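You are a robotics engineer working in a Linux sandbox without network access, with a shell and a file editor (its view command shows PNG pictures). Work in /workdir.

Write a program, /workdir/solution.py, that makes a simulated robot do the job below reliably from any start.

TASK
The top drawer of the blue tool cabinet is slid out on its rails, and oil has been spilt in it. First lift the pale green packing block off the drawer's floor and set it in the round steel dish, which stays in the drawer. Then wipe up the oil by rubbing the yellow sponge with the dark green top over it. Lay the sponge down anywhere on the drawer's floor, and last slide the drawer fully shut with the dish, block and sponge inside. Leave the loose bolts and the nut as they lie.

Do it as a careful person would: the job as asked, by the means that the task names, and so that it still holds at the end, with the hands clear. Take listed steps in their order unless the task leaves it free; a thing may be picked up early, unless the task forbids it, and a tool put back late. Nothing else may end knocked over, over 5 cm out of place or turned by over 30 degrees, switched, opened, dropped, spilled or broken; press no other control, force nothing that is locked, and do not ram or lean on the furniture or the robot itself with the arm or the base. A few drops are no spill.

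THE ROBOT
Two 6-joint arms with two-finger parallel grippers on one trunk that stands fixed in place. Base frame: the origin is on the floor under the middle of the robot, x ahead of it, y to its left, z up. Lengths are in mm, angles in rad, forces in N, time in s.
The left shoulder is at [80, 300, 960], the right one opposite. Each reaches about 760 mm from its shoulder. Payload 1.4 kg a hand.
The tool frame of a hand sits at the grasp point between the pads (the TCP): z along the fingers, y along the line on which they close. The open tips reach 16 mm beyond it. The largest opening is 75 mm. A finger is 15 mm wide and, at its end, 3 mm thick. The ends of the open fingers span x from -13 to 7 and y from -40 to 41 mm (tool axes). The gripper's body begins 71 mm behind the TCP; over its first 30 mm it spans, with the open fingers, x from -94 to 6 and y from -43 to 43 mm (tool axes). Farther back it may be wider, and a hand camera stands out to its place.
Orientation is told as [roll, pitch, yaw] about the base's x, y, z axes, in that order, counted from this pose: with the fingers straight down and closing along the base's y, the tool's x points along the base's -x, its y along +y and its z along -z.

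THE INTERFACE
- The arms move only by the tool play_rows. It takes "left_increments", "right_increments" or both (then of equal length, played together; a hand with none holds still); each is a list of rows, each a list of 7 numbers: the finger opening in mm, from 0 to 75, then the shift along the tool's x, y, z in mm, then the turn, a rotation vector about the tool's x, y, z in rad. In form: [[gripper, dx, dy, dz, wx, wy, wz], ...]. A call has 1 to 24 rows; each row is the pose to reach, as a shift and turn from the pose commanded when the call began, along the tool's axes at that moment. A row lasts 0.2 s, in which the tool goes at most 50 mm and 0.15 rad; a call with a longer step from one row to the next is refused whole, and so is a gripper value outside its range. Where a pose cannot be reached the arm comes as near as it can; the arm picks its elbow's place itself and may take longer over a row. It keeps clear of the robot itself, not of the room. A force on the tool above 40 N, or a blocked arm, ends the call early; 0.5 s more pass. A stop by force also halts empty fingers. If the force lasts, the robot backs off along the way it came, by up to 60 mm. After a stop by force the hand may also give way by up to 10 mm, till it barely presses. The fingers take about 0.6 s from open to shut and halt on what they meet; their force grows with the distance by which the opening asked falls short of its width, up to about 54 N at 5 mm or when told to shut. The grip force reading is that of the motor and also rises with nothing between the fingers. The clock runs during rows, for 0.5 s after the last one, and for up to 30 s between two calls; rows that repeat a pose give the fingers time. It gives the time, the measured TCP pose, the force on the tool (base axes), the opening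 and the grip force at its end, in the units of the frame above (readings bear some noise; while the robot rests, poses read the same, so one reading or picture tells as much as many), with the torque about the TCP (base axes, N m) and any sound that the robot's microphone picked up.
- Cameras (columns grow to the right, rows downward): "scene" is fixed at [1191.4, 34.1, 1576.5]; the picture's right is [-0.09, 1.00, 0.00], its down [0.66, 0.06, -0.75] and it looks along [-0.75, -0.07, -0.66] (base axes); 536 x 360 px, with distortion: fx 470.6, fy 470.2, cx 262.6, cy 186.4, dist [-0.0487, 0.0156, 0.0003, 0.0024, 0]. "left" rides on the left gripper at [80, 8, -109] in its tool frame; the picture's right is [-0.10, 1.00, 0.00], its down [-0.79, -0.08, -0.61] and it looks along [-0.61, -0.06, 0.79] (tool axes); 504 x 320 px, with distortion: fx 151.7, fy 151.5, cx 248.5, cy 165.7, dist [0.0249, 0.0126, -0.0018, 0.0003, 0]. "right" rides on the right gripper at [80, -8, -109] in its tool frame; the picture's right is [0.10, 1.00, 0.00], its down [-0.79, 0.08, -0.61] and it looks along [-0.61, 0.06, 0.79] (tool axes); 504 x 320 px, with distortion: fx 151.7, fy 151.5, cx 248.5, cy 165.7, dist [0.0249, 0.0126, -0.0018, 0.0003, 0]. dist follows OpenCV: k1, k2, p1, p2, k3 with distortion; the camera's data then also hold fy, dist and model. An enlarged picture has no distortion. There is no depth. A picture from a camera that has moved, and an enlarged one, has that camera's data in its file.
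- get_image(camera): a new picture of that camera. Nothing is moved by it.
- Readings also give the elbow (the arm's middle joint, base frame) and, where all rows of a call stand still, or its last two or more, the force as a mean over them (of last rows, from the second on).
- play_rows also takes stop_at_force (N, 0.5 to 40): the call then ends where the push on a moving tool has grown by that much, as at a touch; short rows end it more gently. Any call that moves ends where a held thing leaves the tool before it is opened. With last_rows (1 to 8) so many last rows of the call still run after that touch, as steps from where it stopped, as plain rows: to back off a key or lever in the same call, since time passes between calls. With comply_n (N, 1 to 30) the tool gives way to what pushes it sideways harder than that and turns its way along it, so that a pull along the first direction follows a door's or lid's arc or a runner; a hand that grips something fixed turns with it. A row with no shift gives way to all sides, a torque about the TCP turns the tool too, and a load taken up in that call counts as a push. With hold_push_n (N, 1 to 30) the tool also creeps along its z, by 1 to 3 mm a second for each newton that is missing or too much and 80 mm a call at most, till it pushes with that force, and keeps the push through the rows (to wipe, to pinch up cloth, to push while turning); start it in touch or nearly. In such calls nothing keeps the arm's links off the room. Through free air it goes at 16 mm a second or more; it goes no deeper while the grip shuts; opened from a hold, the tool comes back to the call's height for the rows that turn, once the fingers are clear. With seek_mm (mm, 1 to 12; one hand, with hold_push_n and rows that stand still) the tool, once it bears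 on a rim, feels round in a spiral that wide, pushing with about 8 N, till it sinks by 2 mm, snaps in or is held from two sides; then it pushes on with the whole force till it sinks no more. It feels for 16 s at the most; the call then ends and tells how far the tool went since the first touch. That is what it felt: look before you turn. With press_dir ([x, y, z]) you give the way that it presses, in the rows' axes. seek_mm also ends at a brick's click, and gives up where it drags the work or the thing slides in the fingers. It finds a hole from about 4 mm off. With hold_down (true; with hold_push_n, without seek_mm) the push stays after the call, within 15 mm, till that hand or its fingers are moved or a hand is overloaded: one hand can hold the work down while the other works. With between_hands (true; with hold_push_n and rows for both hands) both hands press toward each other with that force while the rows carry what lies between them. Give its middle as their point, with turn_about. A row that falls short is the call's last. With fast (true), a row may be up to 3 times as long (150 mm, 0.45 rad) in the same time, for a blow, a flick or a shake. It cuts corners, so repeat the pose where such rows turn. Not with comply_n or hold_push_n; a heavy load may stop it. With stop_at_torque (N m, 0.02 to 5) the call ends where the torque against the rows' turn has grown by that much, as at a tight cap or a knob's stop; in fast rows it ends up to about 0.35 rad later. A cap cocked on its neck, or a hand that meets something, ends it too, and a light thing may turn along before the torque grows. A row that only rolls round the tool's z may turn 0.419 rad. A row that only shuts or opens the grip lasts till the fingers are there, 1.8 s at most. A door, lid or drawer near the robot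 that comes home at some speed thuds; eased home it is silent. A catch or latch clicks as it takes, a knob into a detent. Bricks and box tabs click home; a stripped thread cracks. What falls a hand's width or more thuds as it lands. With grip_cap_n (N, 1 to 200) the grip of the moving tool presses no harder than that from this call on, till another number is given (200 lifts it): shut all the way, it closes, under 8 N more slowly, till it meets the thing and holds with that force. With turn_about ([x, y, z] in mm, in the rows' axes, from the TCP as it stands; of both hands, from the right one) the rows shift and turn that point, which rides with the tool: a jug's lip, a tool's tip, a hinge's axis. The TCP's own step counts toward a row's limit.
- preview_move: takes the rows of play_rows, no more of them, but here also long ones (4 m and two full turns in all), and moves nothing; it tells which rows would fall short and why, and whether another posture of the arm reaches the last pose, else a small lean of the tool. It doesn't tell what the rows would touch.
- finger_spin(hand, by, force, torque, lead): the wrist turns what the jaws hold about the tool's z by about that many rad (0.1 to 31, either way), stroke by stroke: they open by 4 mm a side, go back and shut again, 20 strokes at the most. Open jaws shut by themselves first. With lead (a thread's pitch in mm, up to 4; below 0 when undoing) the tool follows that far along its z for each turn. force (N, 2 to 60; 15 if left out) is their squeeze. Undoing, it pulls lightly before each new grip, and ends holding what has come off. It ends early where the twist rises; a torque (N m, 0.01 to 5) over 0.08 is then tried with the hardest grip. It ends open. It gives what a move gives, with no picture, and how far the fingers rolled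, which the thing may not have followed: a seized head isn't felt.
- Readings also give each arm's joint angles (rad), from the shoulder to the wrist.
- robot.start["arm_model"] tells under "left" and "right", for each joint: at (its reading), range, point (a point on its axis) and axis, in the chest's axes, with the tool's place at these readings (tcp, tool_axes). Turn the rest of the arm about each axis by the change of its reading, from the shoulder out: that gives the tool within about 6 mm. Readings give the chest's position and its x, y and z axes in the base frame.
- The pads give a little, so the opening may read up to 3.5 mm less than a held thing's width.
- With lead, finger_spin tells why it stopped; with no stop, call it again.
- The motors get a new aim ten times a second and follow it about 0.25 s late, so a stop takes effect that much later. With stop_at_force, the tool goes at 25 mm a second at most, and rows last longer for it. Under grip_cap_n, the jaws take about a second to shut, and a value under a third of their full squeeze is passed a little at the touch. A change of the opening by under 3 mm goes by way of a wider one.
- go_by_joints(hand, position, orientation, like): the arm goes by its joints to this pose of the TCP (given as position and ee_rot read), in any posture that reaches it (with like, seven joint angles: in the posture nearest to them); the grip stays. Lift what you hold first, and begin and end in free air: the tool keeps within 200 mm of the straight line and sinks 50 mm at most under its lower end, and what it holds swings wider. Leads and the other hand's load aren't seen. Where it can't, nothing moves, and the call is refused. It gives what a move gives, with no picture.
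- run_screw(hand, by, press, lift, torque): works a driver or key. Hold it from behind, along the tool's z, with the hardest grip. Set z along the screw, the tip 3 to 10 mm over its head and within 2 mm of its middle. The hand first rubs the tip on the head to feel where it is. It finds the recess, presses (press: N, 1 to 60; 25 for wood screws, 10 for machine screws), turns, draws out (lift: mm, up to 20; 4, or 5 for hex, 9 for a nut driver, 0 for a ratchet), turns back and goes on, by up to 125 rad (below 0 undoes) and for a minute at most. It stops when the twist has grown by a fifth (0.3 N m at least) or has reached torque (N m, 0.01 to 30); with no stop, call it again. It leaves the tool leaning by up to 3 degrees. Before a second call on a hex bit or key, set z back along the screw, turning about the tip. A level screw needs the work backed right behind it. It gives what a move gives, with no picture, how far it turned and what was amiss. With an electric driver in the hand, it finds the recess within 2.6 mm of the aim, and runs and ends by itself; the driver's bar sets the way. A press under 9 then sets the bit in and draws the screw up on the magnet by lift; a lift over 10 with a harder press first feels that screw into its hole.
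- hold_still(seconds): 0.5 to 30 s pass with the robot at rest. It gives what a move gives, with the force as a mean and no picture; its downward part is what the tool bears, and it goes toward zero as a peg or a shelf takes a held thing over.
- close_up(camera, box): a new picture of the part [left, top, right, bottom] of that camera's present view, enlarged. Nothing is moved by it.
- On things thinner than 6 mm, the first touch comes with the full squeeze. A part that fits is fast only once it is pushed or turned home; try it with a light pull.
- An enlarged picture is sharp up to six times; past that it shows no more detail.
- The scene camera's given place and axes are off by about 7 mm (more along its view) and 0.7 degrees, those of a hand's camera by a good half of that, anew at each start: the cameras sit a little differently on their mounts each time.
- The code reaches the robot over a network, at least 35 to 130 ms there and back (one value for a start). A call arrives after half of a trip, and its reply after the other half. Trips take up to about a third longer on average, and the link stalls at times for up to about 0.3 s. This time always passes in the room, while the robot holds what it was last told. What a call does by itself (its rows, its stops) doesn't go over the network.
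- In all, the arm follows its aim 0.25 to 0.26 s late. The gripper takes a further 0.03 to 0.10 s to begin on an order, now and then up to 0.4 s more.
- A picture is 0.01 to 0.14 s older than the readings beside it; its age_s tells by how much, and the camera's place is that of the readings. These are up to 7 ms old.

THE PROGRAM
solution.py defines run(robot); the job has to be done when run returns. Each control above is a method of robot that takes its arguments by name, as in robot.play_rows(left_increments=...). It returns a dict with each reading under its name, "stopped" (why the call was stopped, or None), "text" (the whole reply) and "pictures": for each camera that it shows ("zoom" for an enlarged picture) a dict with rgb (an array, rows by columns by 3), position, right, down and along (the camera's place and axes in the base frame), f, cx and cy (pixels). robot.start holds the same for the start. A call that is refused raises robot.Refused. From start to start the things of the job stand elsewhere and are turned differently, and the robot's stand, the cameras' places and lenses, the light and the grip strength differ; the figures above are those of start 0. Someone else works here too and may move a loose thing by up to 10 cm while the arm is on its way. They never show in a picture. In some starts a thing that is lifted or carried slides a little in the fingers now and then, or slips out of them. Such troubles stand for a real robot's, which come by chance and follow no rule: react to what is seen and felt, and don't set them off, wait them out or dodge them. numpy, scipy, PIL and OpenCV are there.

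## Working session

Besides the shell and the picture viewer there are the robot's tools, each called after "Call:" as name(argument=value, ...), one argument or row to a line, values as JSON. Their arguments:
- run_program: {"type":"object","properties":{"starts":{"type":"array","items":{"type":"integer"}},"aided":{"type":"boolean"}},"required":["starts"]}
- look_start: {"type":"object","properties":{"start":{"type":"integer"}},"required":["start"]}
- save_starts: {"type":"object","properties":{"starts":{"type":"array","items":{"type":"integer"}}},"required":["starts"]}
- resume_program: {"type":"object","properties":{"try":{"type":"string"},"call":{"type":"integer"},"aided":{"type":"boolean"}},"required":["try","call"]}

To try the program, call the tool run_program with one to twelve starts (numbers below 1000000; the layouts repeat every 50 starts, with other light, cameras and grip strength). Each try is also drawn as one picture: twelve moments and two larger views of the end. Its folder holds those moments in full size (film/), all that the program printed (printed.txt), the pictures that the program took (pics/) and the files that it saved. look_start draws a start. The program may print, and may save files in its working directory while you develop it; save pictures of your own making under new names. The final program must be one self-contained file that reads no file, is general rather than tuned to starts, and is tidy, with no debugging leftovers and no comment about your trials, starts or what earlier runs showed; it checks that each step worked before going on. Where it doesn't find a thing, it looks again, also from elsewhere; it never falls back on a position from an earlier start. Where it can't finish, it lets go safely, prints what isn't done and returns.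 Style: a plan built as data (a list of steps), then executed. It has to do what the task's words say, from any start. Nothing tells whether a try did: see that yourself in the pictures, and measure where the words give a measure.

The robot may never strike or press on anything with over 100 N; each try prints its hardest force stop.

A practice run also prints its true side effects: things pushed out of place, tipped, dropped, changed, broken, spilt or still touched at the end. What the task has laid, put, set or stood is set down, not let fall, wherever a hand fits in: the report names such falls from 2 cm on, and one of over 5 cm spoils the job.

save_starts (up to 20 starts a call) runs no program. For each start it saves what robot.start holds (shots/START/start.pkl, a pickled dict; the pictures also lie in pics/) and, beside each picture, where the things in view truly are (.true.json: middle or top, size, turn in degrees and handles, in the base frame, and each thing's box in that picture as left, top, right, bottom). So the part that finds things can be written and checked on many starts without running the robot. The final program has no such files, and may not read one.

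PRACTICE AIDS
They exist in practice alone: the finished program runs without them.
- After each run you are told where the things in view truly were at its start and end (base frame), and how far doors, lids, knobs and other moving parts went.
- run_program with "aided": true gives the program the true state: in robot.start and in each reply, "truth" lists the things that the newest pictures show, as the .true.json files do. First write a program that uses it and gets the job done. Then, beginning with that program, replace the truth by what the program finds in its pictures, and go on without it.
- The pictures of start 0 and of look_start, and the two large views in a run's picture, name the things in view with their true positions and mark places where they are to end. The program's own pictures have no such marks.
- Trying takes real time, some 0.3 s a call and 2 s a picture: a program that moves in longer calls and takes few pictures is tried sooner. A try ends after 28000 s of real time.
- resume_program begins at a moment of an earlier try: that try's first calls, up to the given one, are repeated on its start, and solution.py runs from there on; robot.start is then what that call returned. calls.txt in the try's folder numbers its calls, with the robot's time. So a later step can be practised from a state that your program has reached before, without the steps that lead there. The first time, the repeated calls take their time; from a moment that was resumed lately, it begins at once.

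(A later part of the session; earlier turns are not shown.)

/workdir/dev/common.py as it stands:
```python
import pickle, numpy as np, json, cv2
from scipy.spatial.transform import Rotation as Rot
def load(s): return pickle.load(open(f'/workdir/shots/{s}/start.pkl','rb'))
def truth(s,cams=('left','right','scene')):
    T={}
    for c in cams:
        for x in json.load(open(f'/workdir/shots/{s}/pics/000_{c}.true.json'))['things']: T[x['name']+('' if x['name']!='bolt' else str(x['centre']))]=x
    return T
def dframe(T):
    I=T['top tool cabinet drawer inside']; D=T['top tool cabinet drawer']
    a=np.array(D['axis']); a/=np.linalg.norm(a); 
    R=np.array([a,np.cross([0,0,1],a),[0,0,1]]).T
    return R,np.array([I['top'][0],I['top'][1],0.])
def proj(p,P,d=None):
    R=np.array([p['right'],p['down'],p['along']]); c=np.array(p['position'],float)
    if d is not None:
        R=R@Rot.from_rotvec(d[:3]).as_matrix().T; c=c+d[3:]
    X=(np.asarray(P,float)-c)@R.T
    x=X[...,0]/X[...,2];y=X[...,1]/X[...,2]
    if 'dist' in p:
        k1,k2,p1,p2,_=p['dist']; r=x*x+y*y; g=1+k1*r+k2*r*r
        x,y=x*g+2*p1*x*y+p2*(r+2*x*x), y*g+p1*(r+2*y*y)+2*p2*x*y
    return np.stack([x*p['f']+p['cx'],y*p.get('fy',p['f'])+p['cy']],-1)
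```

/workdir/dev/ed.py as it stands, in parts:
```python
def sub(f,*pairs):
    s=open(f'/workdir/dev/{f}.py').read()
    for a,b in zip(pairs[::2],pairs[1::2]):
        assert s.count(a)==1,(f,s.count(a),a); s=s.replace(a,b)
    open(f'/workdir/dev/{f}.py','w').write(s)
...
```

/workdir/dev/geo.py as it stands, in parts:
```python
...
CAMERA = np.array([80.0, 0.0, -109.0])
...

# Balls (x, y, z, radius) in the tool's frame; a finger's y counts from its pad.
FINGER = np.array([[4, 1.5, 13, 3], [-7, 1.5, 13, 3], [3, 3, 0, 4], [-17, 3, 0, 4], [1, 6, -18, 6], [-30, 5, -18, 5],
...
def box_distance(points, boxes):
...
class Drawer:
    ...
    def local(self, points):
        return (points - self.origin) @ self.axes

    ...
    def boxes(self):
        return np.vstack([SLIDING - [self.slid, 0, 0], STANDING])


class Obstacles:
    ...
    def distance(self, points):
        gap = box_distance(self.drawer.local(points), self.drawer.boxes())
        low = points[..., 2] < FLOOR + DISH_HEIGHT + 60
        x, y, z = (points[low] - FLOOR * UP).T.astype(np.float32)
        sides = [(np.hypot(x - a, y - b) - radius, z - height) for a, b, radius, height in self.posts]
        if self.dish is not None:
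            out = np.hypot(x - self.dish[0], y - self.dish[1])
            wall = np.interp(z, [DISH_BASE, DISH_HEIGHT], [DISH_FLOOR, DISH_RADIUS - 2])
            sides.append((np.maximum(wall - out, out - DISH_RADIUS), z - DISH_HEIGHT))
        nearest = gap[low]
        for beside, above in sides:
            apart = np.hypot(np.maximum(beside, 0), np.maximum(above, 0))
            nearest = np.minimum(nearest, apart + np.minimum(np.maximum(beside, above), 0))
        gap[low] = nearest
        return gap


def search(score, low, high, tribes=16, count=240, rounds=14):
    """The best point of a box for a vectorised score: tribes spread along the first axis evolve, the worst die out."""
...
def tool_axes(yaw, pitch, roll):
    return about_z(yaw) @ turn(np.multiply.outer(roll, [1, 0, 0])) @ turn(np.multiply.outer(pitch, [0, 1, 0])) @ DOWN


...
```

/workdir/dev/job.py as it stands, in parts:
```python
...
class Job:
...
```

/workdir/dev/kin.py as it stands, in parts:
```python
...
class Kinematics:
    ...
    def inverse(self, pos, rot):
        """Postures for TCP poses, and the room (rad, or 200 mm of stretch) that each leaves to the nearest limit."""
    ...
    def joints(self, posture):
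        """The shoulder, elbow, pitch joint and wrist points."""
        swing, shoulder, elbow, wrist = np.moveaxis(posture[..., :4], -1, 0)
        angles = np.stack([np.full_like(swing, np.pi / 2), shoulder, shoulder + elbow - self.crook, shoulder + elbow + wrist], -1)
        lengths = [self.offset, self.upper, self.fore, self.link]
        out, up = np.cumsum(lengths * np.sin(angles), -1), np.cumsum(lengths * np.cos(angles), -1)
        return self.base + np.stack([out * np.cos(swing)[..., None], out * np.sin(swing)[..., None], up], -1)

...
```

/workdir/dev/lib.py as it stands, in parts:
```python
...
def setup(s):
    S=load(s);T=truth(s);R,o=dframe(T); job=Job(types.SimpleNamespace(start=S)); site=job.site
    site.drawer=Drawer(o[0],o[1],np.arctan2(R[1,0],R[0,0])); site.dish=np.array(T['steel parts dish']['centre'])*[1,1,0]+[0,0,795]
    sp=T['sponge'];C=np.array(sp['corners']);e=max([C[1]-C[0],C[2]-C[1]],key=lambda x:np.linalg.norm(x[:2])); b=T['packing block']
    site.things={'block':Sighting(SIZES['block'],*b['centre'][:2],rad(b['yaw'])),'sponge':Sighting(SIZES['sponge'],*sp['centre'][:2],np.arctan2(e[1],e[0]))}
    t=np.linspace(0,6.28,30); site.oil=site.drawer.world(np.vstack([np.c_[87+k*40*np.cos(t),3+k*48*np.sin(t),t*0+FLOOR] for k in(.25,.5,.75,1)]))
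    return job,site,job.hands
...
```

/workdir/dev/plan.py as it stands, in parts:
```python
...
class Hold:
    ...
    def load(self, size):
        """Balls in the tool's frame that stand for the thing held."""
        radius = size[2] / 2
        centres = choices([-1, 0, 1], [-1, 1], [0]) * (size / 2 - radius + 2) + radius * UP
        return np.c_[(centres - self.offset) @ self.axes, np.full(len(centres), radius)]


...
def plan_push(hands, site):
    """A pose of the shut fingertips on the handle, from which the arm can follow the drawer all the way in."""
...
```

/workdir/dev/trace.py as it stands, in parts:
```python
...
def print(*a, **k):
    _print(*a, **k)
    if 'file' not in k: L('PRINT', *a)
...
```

```bash
cd /workdir/dev; cat trace.py; cat lib.py; cat f9.py; cat mock.py; cat build.sh ed.py lg.sh ov.sh; ls ../runs | tail -30
```

```text
import pickle, time, traceback
_log = open('log.txt', 'w'); _views = []; _G = {}
def L(*a): print(f"[{_G.get('t',0):.0f}]", *a, file=_log, flush=True)
def R(x, n=0): return np.round(np.asarray(x, float), n).tolist() if n else np.round(np.asarray(x, float)).astype(int).tolist()
def loc(p):
    d = _G['job'].site.drawer
    return R(d.local(p) - [0, 0, FLOOR]) if d is not None else R(p)
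def wrap(owner, name, after):
    f = getattr(owner, name) if not isinstance(owner, dict) else owner[name]
    def g(*a, **k):
        t = time.process_time(); r = f(*a, **k); after(r, time.process_time() - t, *a, **k); return r
    owner.__setitem__(name, g) if isinstance(owner, dict) else setattr(owner, name, g)
def ang(rot):
    z = rot[:, 2]; return f"tilt {np.degrees(np.arccos(-z[2])):.0f} roll {np.degrees(np.arcsin(rot[2,1])):.0f}"
wrap(Job, '__init__', lambda r, t, s, *a: _G.update(job=s))
_play = Hand.play
_moves = []
def _p(s, P, Rr=None, push=None, **k):
    P = np.atleast_2d(P); err = None; before = (s.pos + s.shift, s.rot)
    try: _play(s, P, Rr, push, **k)
    except Setback as e: err = e
    snd = [l for l in s.text.split('\n') if 'heard' in l]
    L('   play', s.side[0], len(P), 'push' if push else '', k or '', loc(s.pos), 'err', R((s.pos - P[-1]) @ (_G['job'].site.drawer.axes if _G['job'].site.drawer else np.eye(3))), 'w', s.width, 'F', R(s.force), *snd, err or '')
    _moves.append(dict(side=s.side, before=before, P=P + s.shift, R=Rr, after=(s.pos + s.shift, s.rot), push=push, force=s.force, err=bool(err), text=s.text))
    if err: raise err
Hand.play = _p
wrap(Hand, 'note', lambda r, t, s, rep: (_G.update(t=rep.get('t', 0)), _G.update(text=rep.get('text'))))
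wrap(Hand, 'register', lambda r, t, s, c: L(' register', s.side, R(c, 1), R(s.shift, 1)))
wrap(Hand, 'calibrate', lambda r, t, s, o: L(' mount', s.side, R(s.mount, 1)))
def _keep(v, tag, **k):
    j = _G['job']; _views.append(dict(tag=tag, t=_G['t'], rgb=v.rgb, f=v.f, centre=v.centre, axes=v.axes, position=v.position, covered=v.covered.copy(), corr=j.site.correction,
        drawer=j.site.drawer and (*j.site.drawer.origin[:2], j.site.drawer.heading, j.site.drawer.slid), dish=j.site.dish, spill=j.site.spill, things={n: (t.centre, t.axes) for n, t in j.site.things.items()}, **k)); L(' view', len(_views) - 1, tag)
wrap(Hand, 'view', lambda v, t, s: _keep(v, s.side, pos=s.pos, rot=s.rot, width=s.width))
wrap(Site, 'scene_view', lambda v, t, s: _keep(v, 'scene'))
G = globals()
def _yaw(a): return round((np.degrees(np.arctan2(a[1, 0], a[0, 0]) - _G['job'].site.drawer.heading) + 90) % 180 - 90)
wrap(G, 'find_thing', lambda r, t, v, d, n, *a, **k: L(' find', n, r and (loc(r.centre), _yaw(r.axes), '^' * int(r.size[2] > 40))))
wrap(G, 'find_dish', lambda r, t, *a, **k: L(' find dish', None if r is None else loc(r)))
wrap(G, 'find_slide', lambda r, t, *a: L(' slid', r))
def _hold(tag, r, t): L(tag, f'{t:.1f}s', r[0].side, R(r[1].offset), ang(r[1].axes), 'ease', round(r[2], 1))
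wrap(Grasps, '__init__', lambda r, t, s, *a: L('grasps', s.name, f'{t:.1f}s', len(s.options)))
wrap(Grasps, 'best', lambda r, t, s: _hold('hold', r, t))
wrap(G, 'plan_drag', lambda r, t, *a: (_hold('drag', r[0], t), L('  goals', [loc(g)[:2] for g in r[1]])))
wrap(G, 'plan_pinch', lambda r, t, *a: _hold('pinch', r, t))
wrap(G, 'plan_route', lambda r, t, *a: L('route', f'{t:.1f}s', [loc(g)[:2] for g in r]))
for _n in ('plan_block_place', 'plan_aside', 'plan_push', 'plan_pull', 'plan_survey'):
    wrap(G, _n, lambda r, t, *a, _n=_n, **k: L(_n, f'{t:.1f}s', loc(r[-3]), ang(r[-2]), 'ease', round(r[-1], 1)))
wrap(G, 'plan_wipe', lambda r, t, *a: L('plan_wipe', len(r[0]), loc(r[0][0, 0]), loc(r[0][-1, 1]), ang(r[1]), 'ease', round(r[2], 1)))
wrap(Site, 'find_oil', lambda r, t, s, *a: L(' oil', len(s.oil), len(s.oil) and (R(s.drawer.local(s.oil).min(0)[:2]), R(s.drawer.local(s.oil).max(0)[:2])), [loc(np.r_[p[:2], FLOOR])[:2] + [round(p[2])] for p in s.floor.posts(s.drawer)]))
_run, _print = run, print
def print(*a, **k):
    _print(*a, **k)
    if 'file' not in k: L('PRINT', *a)
def run(robot):
    try: _run(robot)
    finally: pickle.dump(_views, open('views.pkl', 'wb')); pickle.dump(_moves, open('moves.pkl', 'wb'))
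from common import *
import time,sys,types,os
np.set_printoptions(suppress=True,linewidth=200)
rad=np.radians;deg=np.degrees
exec(''.join(open(f'/workdir/dev/{n}.py').read() for n in os.environ.get('MODS','kin geo see arm plan job').split()))
def setup(s):
    S=load(s);T=truth(s);R,o=dframe(T); job=Job(types.SimpleNamespace(start=S)); site=job.site
    site.drawer=Drawer(o[0],o[1],np.arctan2(R[1,0],R[0,0])); site.dish=np.array(T['steel parts dish']['centre'])*[1,1,0]+[0,0,795]
    sp=T['sponge'];C=np.array(sp['corners']);e=max([C[1]-C[0],C[2]-C[1]],key=lambda x:np.linalg.norm(x[:2])); b=T['packing block']
    site.things={'block':Sighting(SIZES['block'],*b['centre'][:2],rad(b['yaw'])),'sponge':Sighting(SIZES['sponge'],*sp['centre'][:2],np.arctan2(e[1],e[0]))}
    t=np.linspace(0,6.28,30); site.oil=site.drawer.world(np.vstack([np.c_[87+k*40*np.cos(t),3+k*48*np.sin(t),t*0+FLOOR] for k in(.25,.5,.75,1)]))
    return job,site,job.hands
def lyaw(site,a): return round((deg(np.arctan2(a[1,0],a[0,0])-site.drawer.heading)+90)%180-90)
def views(run):
    o=pickle.load(open(f'/workdir/runs/{run}/views.pkl','rb'))
    for e in o:
        v=View(dict(rgb=e['rgb'],f=e['f'],cx=e['centre'][0],cy=e['centre'][1],right=e['axes'][0],down=e['axes'][1],along=e['axes'][2],position=e['position'])); v.covered=e['covered'].copy()
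        e['view']=v.corrected(*e['corr']) if e['tag']=='scene' else v
        if e['drawer']: e['d']=Drawer(*e['drawer'][:3]); e['d'].slid=e['drawer'][3]
    return o
from lib import *
class Fl:
    def posts(s,d): return [(*d.world([u,v,0])[:2],r,12.) for u,v,r in((-76,-90,32),(-62,215,32),(-63,49,11))]
    def room(s,P,d): return np.full(P.shape[:-1],99.)
def desc(h,hold,e): return f"{h.side[0]} e{e:.0f} t{deg(np.arccos(-hold.axes[2,2])):.0f} r{deg(np.arcsin(hold.axes[2,1])):.0f}"
name=sys.argv[1]
for s in eval(sys.argv[2]):
    job,site,H=setup(s); site.floor=Fl(); l=lambda p:','.join(map(str,site.drawer.local(p)[:2].round().astype(int))); t0=time.time()
    if name=='sponge': site.things['block'].centre=site.dish
    b=site.things[name]; out=f"{s:2d} {l(b.centre)} {lyaw(site,b.axes)}"
    for k in range(6):
        g=Grasps(H,site,name)
        if not g.options: out+=' NONE'; break
        p=g.best()
        if p[2]>=5: out+=' = '+desc(*p); break
        way=plan_route(site,name,g.prospects)
        if len(way)<2: out+=' STAY '+desc(*p); break
        q,goals=plan_drag(H,site,name,way,PRESSES[name].stroke)
        if not goals or q[2]<4: out+=' STUCK '+desc(*q); break
        cs=[x-b.axes@q[1].offset for x in goals]; pts=np.vstack([np.linspace(a,c,9) for a,c in zip([b.centre]+cs,cs)]); dry=gap_to(site.oil,name,pts,b.axes)
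        out+=f" | {desc(*q)} {' '.join(map(l,cs))}"+(f' dry {dry[0]:.0f}/{dry.min():.0f}' if name=='block' else ''); b.centre=cs[-1]
    print(out,f'{time.time()-t0:.0f}s',flush=True)
"""Smoke test of ../solution.py on a kinematic stand-in: python mock.py START [slide] [stand]"""
from common import *
import sys,os,time,copy
from scipy.spatial.transform import Rotation as Ro
s=int(sys.argv[1]); os.makedirs(f'/tmp/mock{s}',exist_ok=True); os.chdir(f'/tmp/mock{s}')
src=open('/workdir/solution.py').read(); cut=src.find('\nimport pickle, time'); cut=len(src) if cut<0 else cut
G={}; exec(src[:cut],G); S=load(s); T=truth(s); Rd,o=dframe(T); D=G['Drawer'](o[0],o[1],np.arctan2(Rd[1,0],Rd[0,0])); UP=G['UP']
sp=T['sponge'];C=np.array(sp['corners']);e=max([C[1]-C[0],C[2]-C[1]],key=lambda x:np.linalg.norm(x[:2])); b=T['packing block']
W={'block':[np.array([*b['centre'][:2],795.]),np.radians(b['yaw']),G['SIZES']['block']],'sponge':[np.array([*sp['centre'][:2],795.]),np.arctan2(e[1],e[0]),G['SIZES']['sponge']]}
if 'stand' in sys.argv: W['sponge'][2]=W['sponge'][2][[0,2,1]]
dish=np.array([*T['steel parts dish']['centre'][:2],795.]); st=dict(slid=25. if 'slide' in sys.argv else 0.,wiped=0)
G['find_thing']=lambda v,d,n,*a,**k: G['Sighting'](W[n][2],*W[n][0][:2],W[n][1])
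G['find_dish']=lambda *a,**k: dish.copy()
G['find_slide']=lambda *a: st['slid']
_tr=G['FloorMap'].traces; G['FloorMap'].traces=lambda f,z: _tr(f,z)&(st['wiped']<3)
_fi=G['FloorMap'].__init__
def fi(f,v,d,so): _fi(f,V0[0] if V0 else (V0.append(v) or v),d,[]); f.shown=f.shown|True
V0=[]; G['FloorMap'].__init__=fi
exec(src[cut:],G)
class Robot:
    class Refused(Exception): pass
    def __init__(r): r.start=S; r.P={h:list(G['tool_pose'](S,h)) for h in('left','right')}; r.w={'left':75.,'right':75.}; r.held=None; r.n=0
    def get_image(r,camera): return {'pictures':{camera:S['pictures'][camera]}}
    def play_rows(r,**k):
        h='left' if 'left_increments' in k else 'right'; rows=np.array(k[h+'_increments']); p,R=r.P[h]; r.n+=1
        assert 1<=len(rows)<=24 and np.isfinite(rows).all() and 0<=rows[:,0].min() and rows[:,0].max()<=75
        steps=np.diff(np.vstack([np.zeros(7),rows]),axis=0); assert np.linalg.norm(steps[:,1:4],axis=1).max()<=50*(3 if k.get('fast') else 1)
        q,Q=p+R@rows[-1,1:4],R@Ro.from_rotvec(rows[-1,4:]).as_matrix(); tip=G['tip_depth'](Q,r.w[h]); near=min(W,key=lambda n:np.linalg.norm((W[n][0]-p)[:2])); on=np.linalg.norm((W[near][0]-p)[:2])<45
        if 'hold_push_n' in k:
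            top=on and not r.held and r.w[h]<40; q[2]=795+tip+((W[near][2][2]-(10 if near=='sponge' else 0)) if top else 5)
            if top: W[near][0]=W[near][0]+(q-p)*[1,1,0]; W[near][2]=G['SIZES'][near]
            if near=='sponge' and np.linalg.norm(D.local(q)[:2]-[87,0])<70: st['wiped']+=1
        l=D.local(q)
        if r.w[h]==0 and abs(l[2]-915)<25 and abs(l[1])<300:
            if D.local(p)[0]>225-st['slid']: 
                st['slid']=min(375,max(st['slid'],268-l[0])); q=D.world([max(l[0],268-375),l[1],l[2]])
            elif l[0]>190: st['slid']=0.
        if r.held and r.held[0]==h:
            n=r.held[1]; W[n][0]=(q+Q@R.T@(W[n][0]+r.held[2]*UP-p)); r.held[2]=W[n][0][2]-795; W[n][0][2]=795; M=Q@R.T; W[n][1]+=np.arctan2(M[1,0],M[0,0])
        if rows[-1,0]==0 and k.get('grip_cap_n',200)<100 and on: r.held=[h,near,0.]
        if rows[-1,0]>0 and r.held and r.held[0]==h: r.held=None
        r.w[h]=(38.6 if r.held[1]=='block' else 48.) if r.held and r.held[0]==h else rows[-1,0]; r.P[h]=[q,Q]
        return {h+'_position':q,h+'_ee_rot':Ro.from_matrix(Q@G['DOWN'].T).as_euler('xyz'),h+'_force':[0,0,0],h+'_width':r.w[h],'stopped':None,'text':'','t':r.n}
t=time.time(); rb=Robot(); G['run'](rb); print(s,'calls',rb.n,f'{time.time()-t:.0f}s',st)
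cd /workdir/dev; cat kin.py geo.py see.py arm.py plan.py job.py $@ > ../solution.py; python -m py_compile ../solution.py && rm -rf ../__pycache__; wc -l ../solution.py
def sub(f,*pairs):
    s=open(f'/workdir/dev/{f}.py').read()
    for a,b in zip(pairs[::2],pairs[1::2]):
        assert s.count(a)==1,(f,s.count(a),a); s=s.replace(a,b)
    open(f'/workdir/dev/{f}.py','w').write(s)
def between(f,a,b,new):
    s=open(f'/workdir/dev/{f}.py').read(); i=s.index(a); j=s.index(b,i+1) if b else len(s)
    open(f'/workdir/dev/{f}.py','w').write(s[:i]+new+s[j:])
# usage: lg.sh run t0 t1 [pattern-to-drop]
awk -v a=$2 -v b=$3 '{t=substr($1,2)+0; if(t>=a&&t<=b)print}' /workdir/runs/$1/log.txt | grep -v -E "view [0-9]+ scene|find dish${4:+|$4}" | sed -e "s/{'grip_cap_n': \([0-9]*\)}/g\1/; s/, /,/g; s/  */ /g; s/play //; s/stopped in row/row/; s/the commanded pose.*//" | cut -c1-150
grep -E "oil [0-9]|PRINT|plan_|\] hold|\] drag|pinch|route|heard|stopped|find ${4:-sponge}" /workdir/runs/$1/log.txt | awk -v a=$2 -v b=$3 '{t=substr($1,2)+0; if(t>=a&&t<=b)print}' | sed "s/, /,/g; s/  */ /g; s/Trying to [^:]*//; s/ \[\[.*\]\]$//; s/the \(left\|right\) arm stopped: stopped in row//; s/the commanded.*//; s/ [0-9.]*s / /; s/,'')/)/; s/,0\],/] /" | uniq | cut -c1-130
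037_start1
037_start43
037_start9
038_start1
038_start41
038_start43
039_start1
039_start43
040_start1
040_start37
040_start41
041_start18
041_start29
041_start37
041_start43
042_start29
042_start37
042_start68
043_start53
043_start54
043_start57
043_start61
043_start62
043_start77
043_start78
043_start84
043_start85
043_start87
043_start90
043_start98
```

```bash
cd /workdir/dev; mkdir -p old/v6; cp kin.py geo.py see.py arm.py plan.py job.py old/v6/; cat e17.py | head -30; cat > z11.py <<'E'
from lib import *
for s in (10,12):
  job,site,H=setup(s)
  d=site.drawer
  for lim in (2.3,2.45,2.6,2.75,3.0):
    for h in H: h.kin.limits[2,1]=lim
    hand,pos,rot,ease=plan_push(H,site)
    p=pos+45*d.axes[:,0]; q=hand.kin.inverse(p,rot)[0]
    print(s,lim,hand.side,d.local(pos).round(),p.round(),'tilt',deg(np.arccos(-rot[2,2])).round(),'dir',rot[:,2].round(2),'q',q.round(2),'wrist',hand.kin.joints(q)[3].round(),'cam',(p+rot@CAMERA).round(),round(ease))
print(H[0].kin.limits, H[0].kin.upper,H[0].kin.fore,H[0].kin.link,H[0].kin.tcp,H[0].kin.offset, H[0].kin.crook)
E
python z11.py; python - <<'E'
import pickle
m=pickle.load(open('/workdir/runs/043_start62/moves.pkl','rb'))
k=[e for e in m if 'body' in e['text']]
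print(len(k)); print(k[0]['text'][:900]); print(k[0]['before'][0],k[0]['after'][0],k[0]['P'][-1])
E
```

```text
def run(robot):
    try:
        job = Job(robot); job.get_ready(); site = job.site
        for _ in range(4):
            try:
                job.stand_back(); site.locate('sponge'); site.find_oil(); snag = find_snag(site)
                print(_G['t'], loc(site.things['sponge'].centre), snag and loc(snag[0]))
                if snag is None: break
                job.free_sponge(*snag)
            except Setback as e: print(e)
            except Impasse as e: print(e); break
    finally: pickle.dump(_views, open('views.pkl', 'wb')); pickle.dump(_moves, open('moves.pkl', 'wb'))
10 2.3 left [270.   4. 914.] [291.  86. 914.] tilt 76.0 dir [ 0.92  0.32 -0.24] q [-1.25  0.16  2.3   0.73  1.32 -2.06] wrist [142.  54. 994.] cam [186.  14. 870.] -5
10 2.45 left [270. -25. 914.] [291. 115. 914.] tilt 76.0 dir [ 0.91  0.34 -0.25] q [-1.21  0.07  2.41  0.66  1.32 -1.98] wrist [144.  78. 994.] cam [187.  41. 870.] 20
10 2.6 left [270. -37. 914.] [291. 127. 914.] tilt 74.0 dir [ 0.93  0.25 -0.27] q [-1.18 -0.09  2.56  0.23  1.27 -1.14] wrist [ 147.   90. 1001.] cam [169.  93. 866.] 20
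10 2.75 left [271. -35. 914.] [290. 125. 914.] tilt 74.0 dir [ 0.95  0.16 -0.28] q [-1.17 -0.18  2.68 -0.04  1.21 -0.88] wrist [ 145.  102. 1003.] cam [166. 102. 868.] 20
10 3.0 left [271. -65. 915.] [290. 155. 915.] tilt 73.0 dir [ 0.95  0.08 -0.29] q [-1.08 -0.39  2.86 -0.25  1.07 -0.59] wrist [ 144.  143. 1005.] cam [163. 144. 870.] 20
12 2.3 left [270.  -7. 914.] [291.  97. 914.] tilt 76.0 dir [ 0.91  0.34 -0.25] q [-1.24  0.17  2.3   0.77  1.32 -2.06] wrist [143.  57. 991.] cam [185.  26. 869.] -4
12 2.45 left [270. -34. 914.] [291. 124. 914.] tilt 75.0 dir [ 0.9   0.35 -0.25] q [-1.2   0.07  2.41  0.69  1.32 -1.95] wrist [144.  81. 992.] cam [186.  53. 869.] 20
12 2.6 left [271. -26. 914.] [290. 116. 914.] tilt 74.0 dir [ 0.94  0.22 -0.27] q [-1.2  -0.05  2.55  0.19  1.27 -1.12] wrist [143.  82. 997.] cam [168.  86. 866.] 20
12 2.75 left [271. -36. 915.] [290. 126. 915.] tilt 73.0 dir [ 0.94  0.16 -0.29] q [-1.17 -0.17  2.67 -0.01  1.2  -0.89] wrist [ 143.  102. 1000.] cam [165. 104. 869.] 20
12 3.0 left [271. -64. 915.] [290. 154. 915.] tilt 73.0 dir [ 0.95  0.1  -0.29] q [-1.1  -0.35  2.85 -0.24  1.11 -0.64] wrist [ 142.  139. 1000.] cam [163. 141. 869.] 20
[[-3.01942     2.58309   ]
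 [-1.53589     2.05949   ]
 [ 0.03491     3.        ]
 [-1.53589     1.53589   ]
 [-1.53588633  1.53589367]
 [-2.05949     2.05949   ]] 264.00638249860555 252.3000198176766 73.97562563392295 [ 39.17772686  -0.01959461 167.52368115] 20.0 0.23982240241913677
108
t: 442.2
left_position: [293.4, 164.4, 918.9]
left_ee_rot: [0.066, -1.241, 0.024]
left_force: [-0.6, 1.3, 2.1]
left_moment: [0.07, 0.07, -0.07]
left_width: 0.0
left_finger_force: 42.2
left_joint angles: [1.026, -0.442, 0.0, 2.836, -0.157, 2.592, 0.567]
left_elbow: [11.8, 379.0, 1198.9]
left hand out of reach, approached as far as the arm can: row 14 (row 14: the arm would meet the robot's body; short by 10.0 mm and 0.035 rad)
right_position: [272.2, -365.0, 1031.3]
right_ee_rot: [0.009, -0.503, -0.302]
right_force: [0.2, 0.6, 0.7]
right_moment: [-0.02, 0.02, 0.01]
right_width: 30.0
right_finger_force: 0.1
right_joint angles: [-0.304, -0.466, 0.0, 2.007, 1.096, 1.56, -0.002]
right_elbow: [-34.0, -270.0, 1196.0]
left joints allow a turn about the tool's z of: [2.793, -1.222]
chest position: [0.0, 0.1, 959.8]
chest axes: [[1.0, 0.0, 0.0], [0.0, 1.0, 0.0], [0.0, 0.0, 1.0]]
[ 279.7  368.  1035.4] [293.4 164.4 918.9] [286.32125382 155.46884777 914.71952816]
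```

View /workdir/start0/pics/000_scene.png

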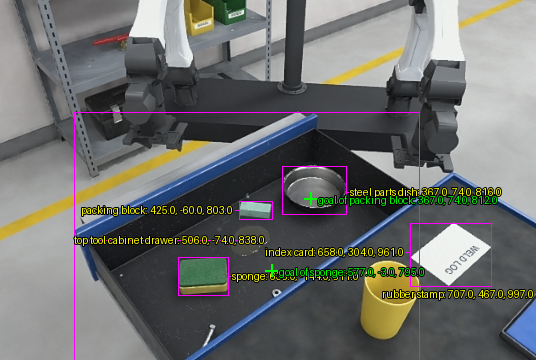

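```bash
cd /workdir/dev; cat > e18.py <<'E'

def run(robot):
    import re
    job = Job(robot); h = job.hands[0]
    def prev(poses):
        rows = [[0.0, *((p - h.pos) @ h.rot), *Rotation.from_matrix(h.rot.T @ r).as_rotvec()] for p, r in poses]
        return robot.preview_move(left_increments=rows)
    first = True
    for y, yaw, pitch, roll in ((160, 0.05, 1.27, 0), (120, 0.25, 1.28, 0), (120, 0.35, 1.3, -0.5), (120, 0.35, 1.3, 0.5), (160, 0.05, 1.0, 0), (120, 0.25, 1.0, 0), (100, 0.3, 0.8, 0)):
        rot = tool_axes(np.array(yaw), -np.array(pitch), np.array(roll))
        for z in (890, 905, 920, 935, 960):
            xs = np.r_[340, 330 - 4 * np.arange(22)]
            poses = [(np.array([340, y + 80, z + 70.0]), rot)] + [(np.array([x, y, z], float), rot) for x in xs]
            r = prev(poses); t = r['text']
            if first: print(t[:900], list(r)); first = False
            m = re.search(r'row (\d+)[^;]*;', t)
            k = m and int(m.group(1)); p = poses[k - 1][0] if m else poses[-1][0]
            print(y, yaw, pitch, roll, z, m and m.group(0)[:90], p[0], 'cam', (p + rot @ [86, 0, -120]).round(), 'elbow', h.kin.inverse(p, rot)[0][2].round(2), round(float(h.kin.inverse(p, rot)[1]), 2))
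E
sh build.sh e18.py
```

```text
1588 ../solution.py
```

Call:
run_program(
  starts=[12],
  aided=true,
)

```text
start 12: the program ran to its end; ended at 4 s after 35 calls; force stops 0; side effects: sponge was laid on the spill, not wiped over it; picture: runs/044_start12/film.png
truly, at the start (base frame, mm): packing block middle [461.0, 141.0, 803.0], turned 148.0 degrees; steel parts dish middle [513.0, 303.0, 816.0], turned -109.0 degrees; sponge middle [569.0, -152.0, 811.0]; top tool cabinet drawer inside top [606.0, 90.0, 795.0], turned -90.0 degrees; top tool cabinet drawer middle [505.0, 90.0, 838.0], slid to 375.0 (shut 0.0, open 375.0); bolt middle [682.0, 180.0, 803.0], turned -86.0 degrees; nut middle [669.0, 41.0, 799.0], turned -70.0 degrees; bolt middle [667.0, -125.0, 803.0], turned -61.0 degrees; index card middle [880.0, 250.0, 961.0], turned -90.0 degrees
truly, at the end (base frame, mm): packing block middle [461.0, 141.0, 803.0], turned 148.0 degrees; steel parts dish middle [513.0, 303.0, 816.0], turned -109.0 degrees; sponge middle [569.0, -152.0, 811.0]; top tool cabinet drawer inside top [606.0, 90.0, 795.0], turned -90.0 degrees; top tool cabinet drawer middle [505.0, 90.0, 838.0], slid to 375.0 (shut 0.0, open 375.0); bolt middle [682.0, 180.0, 803.0], turned -86.0 degrees; nut middle [669.0, 41.0, 799.0], turned -70.0 degrees; bolt middle [667.0, -125.0, 803.0], turned -61.0 degrees; index card middle [880.0, 250.0, 961.0], turned -90.0 degrees
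truly, parts that move: top tool cabinet drawer slides from 0 (shut) to 375 (open) mm: 375 at the start, 375 to 375 on the way, 375 at the end
ow 10: the arm would meet 302.0 cam [167.  85. 872.] elbow 2.54 0.26
120 0.25 1.28 0 935 None 246.0 cam [111.  85. 887.] elbow 2.36 0.22
120 0.25 1.28 0 960 None 246.0 cam [111.  85. 912.] elbow 2.29 0.22
120 0.35 1.3 -0.5 890 row 10, 11, 12, 13, 14, 15, 16, 17, 18, 19, 20, 21, 22, 23, 24 (row 10: the arm would meet 302.0 cam [180.  50. 845.] elbow 2.76 0.23
120 0.35 1.3 -0.5 905 row 10, 11, 12, 13, 14, 15, 16, 17, 18, 19, 20, 21, 22, 23, 24 (row 10: the arm would meet 302.0 cam [180.  50. 860.] elbow 2.74 0.23
120 0.35 1.3 -0.5 920 row 12, 13, 14, 15, 16, 17, 18, 19, 20, 21, 22, 23, 24 (row 12: the arm would meet the rob 294.0 cam [172.  50. 875.] elbow 2.69 0.21
120 0.35 1.3 -0.5 935 row 23, 24 (row 23: joint 6 at its end (1 is at the shoulder); 250.0 cam [128.  50. 890.] elbow 2.48 -0.24
120 0.35 1.3 -0.5 960 row 23, 24 (row 23: joint 6 at its end (1 is at the shoulder); 250.0 cam [128.  50. 915.] elbow 2.42 -0.24
120 0.35 1.3 0.5 890 row 7, 8, 9, 10, 11, 12, 13, 14, 15, 16, 17, 18, 19, 20, 21, 22, 23, 24 (row 7: the arm wo 314.0 cam [175.  95. 845.] elbow 2.14 0.17
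120 0.35 1.3 0.5 905 row 8, 9, 10, 11, 12, 13, 14, 15, 16, 17, 18, 19, 20, 21, 22, 23, 24 (row 8: the arm would 310.0 cam [171.  95. 860.] elbow 2.12 0.17
120 0.35 1.3 0.5 920 None 246.0 cam [107.  95. 875.] elbow 2.04 -0.0
120 0.35 1.3 0.5 935 None 246.0 cam [107.  95. 890.] elbow 2.02 -0.06
120 0.35 1.3 0.5 960 row 22, 23, 24 (row 22: joint 4 at its end (1 is at the shoulder); 254.0 cam [115.  95. 915.] elbow 1.98 -0.11
160 0.05 1.0 0 890 None 246.0 cam [ 99. 153. 882.] elbow 2.77 0.25
160 0.05 1.0 0 905 None 246.0 cam [ 99. 153. 897.] elbow 2.72 0.3
160 0.05 1.0 0 920 None 246.0 cam [ 99. 153. 912.] elbow 2.67 0.35
160 0.05 1.0 0 935 None 246.0 cam [ 99. 153. 927.] elbow 2.62 0.4
160 0.05 1.0 0 960 None 246.0 cam [ 99. 153. 952.] elbow 2.53 0.49
120 0.25 1.0 0 890 None 246.0 cam [103.  84. 882.] elbow 2.46 0.5
120 0.25 1.0 0 905 None 246.0 cam [103.  84. 897.] elbow 2.42 0.5
120 0.25 1.0 0 920 None 246.0 cam [103.  84. 912.] elbow 2.38 0.5
120 0.25 1.0 0 935 None 246.0 cam [103.  84. 927.] elbow 2.33 0.5
120 0.25 1.0 0 960 None 246.0 cam [103.  84. 952.] elbow 2.26 0.5
100 0.3 0.8 0 890 None 246.0 cam [107.  57. 912.] elbow 2.3 0.6
100 0.3 0.8 0 905 None 246.0 cam [107.  57. 927.] elbow 2.26 0.6
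100 0.3 0.8 0 920 None 246.0 cam [107.  57. 942.] elbow 2.22 0.6
100 0.3 0.8 0 935 None 246.0 cam [107.  57. 957.] elbow 2.18 0.55
100 0.3 0.8 0 960 None 246.0 cam [107.  57. 982.] elbow 2.1 0.45
```

```bash
cd /workdir/dev; python - <<'E'
from ed import *
sub('geo','''# Balls (x, y, z, radius)''','''# The robot's own crossbar, in the base frame.
CROSSBAR = np.array([[[-100, -380, 700], [160, 380, 850]]], float)

# Balls (x, y, z, radius)''',
'''        gap = box_distance(self.drawer.local(points), self.drawer.boxes())
''','''        gap = np.minimum(box_distance(self.drawer.local(points), self.drawer.boxes()), box_distance(points, CROSSBAR))
''')
E
cat > z11.py <<'E'
from lib import *
for s in (10,12,0,1,2,4,11,26,35):
  job,site,H=setup(s)
  d=site.drawer
  for lim in (3.0,):
    hand,pos,rot,ease=plan_push(H,site)
    p=pos+45*d.axes[:,0]; q=hand.kin.inverse(p,rot)[0]
    print(s,lim,hand.side,d.local(pos).round(),p.round(),'tilt',deg(np.arccos(-rot[2,2])).round(),'dir',rot[:,2].round(2),'q',q.round(2),'wrist',hand.kin.joints(q)[3].round(),'cam',(p+rot@[86,0,-120]).round(),round(ease))
E
python z11.py
```

```text
10 3.0 left [ 270. -187.  918.] [291. 277. 918.] tilt 62.0 dir [ 0.88 -0.03 -0.47] q [-0.17 -1.06  2.95  0.18  0.12 -0.06] wrist [ 165.  282. 1035.] cam [145. 283. 898.] 20
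12 3.0 left [ 270. -171.  918.] [291. 261. 918.] tilt 62.0 dir [ 0.88 -0.03 -0.47] q [-0.33 -1.05  2.96  0.17  0.26 -0.14] wrist [ 161.  265. 1031.] cam [145. 266. 898.] 20
0 3.0 left [ 267. -163.  920.] [ 241. -108.  920.] tilt 52.0 dir [ 0.77  0.17 -0.61] q [-1.4   0.69  1.26  1.25  0.91 -1.77] wrist [ 135. -127. 1054.] cam [ 100. -151.  927.] 20
1 3.0 left [268. -97. 920.] [287. -84. 920.] tilt 53.0 dir [ 0.75  0.26 -0.6 ] q [-1.28  0.69  1.27  1.25  0.92 -1.77] wrist [ 184. -115. 1054.] cam [ 152. -143.  925.] 20
2 3.0 right [267. 143. 920.] [241. 108. 920.] tilt 52.0 dir [ 0.77 -0.17 -0.61] q [ 1.39  0.68  1.26  1.25 -0.91  1.76] wrist [ 138.  126. 1056.] cam [100. 151. 926.] 20
4 3.0 left [ 268. -196.  920.] [288. -85. 920.] tilt 54.0 dir [ 0.76  0.26 -0.59] q [-1.28  0.69  1.26  1.25  0.94 -1.77] wrist [ 183. -116. 1053.] cam [ 152. -143.  922.] 20
11 3.0 left [ 268. -146.  920.] [288. -85. 920.] tilt 54.0 dir [ 0.76  0.26 -0.59] q [-1.29  0.7   1.26  1.25  0.94 -1.77] wrist [ 181. -117. 1051.] cam [ 152. -142.  922.] 20
26 3.0 right [268.  78. 920.] [287.  84. 920.] tilt 54.0 dir [ 0.76 -0.26 -0.59] q [ 1.28  0.69  1.27  1.25 -0.94  1.76] wrist [ 182.  115. 1053.] cam [151. 141. 922.] 20
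35 3.0 right [269. 122. 920.] [326. -18. 920.] tilt 53.0 dir [ 0.67 -0.44 -0.6 ] q [ 1.09  0.51  1.56  1.21 -0.92  1.77] wrist [ 235.   40. 1054.] cam [204.  65. 924.] 20
```

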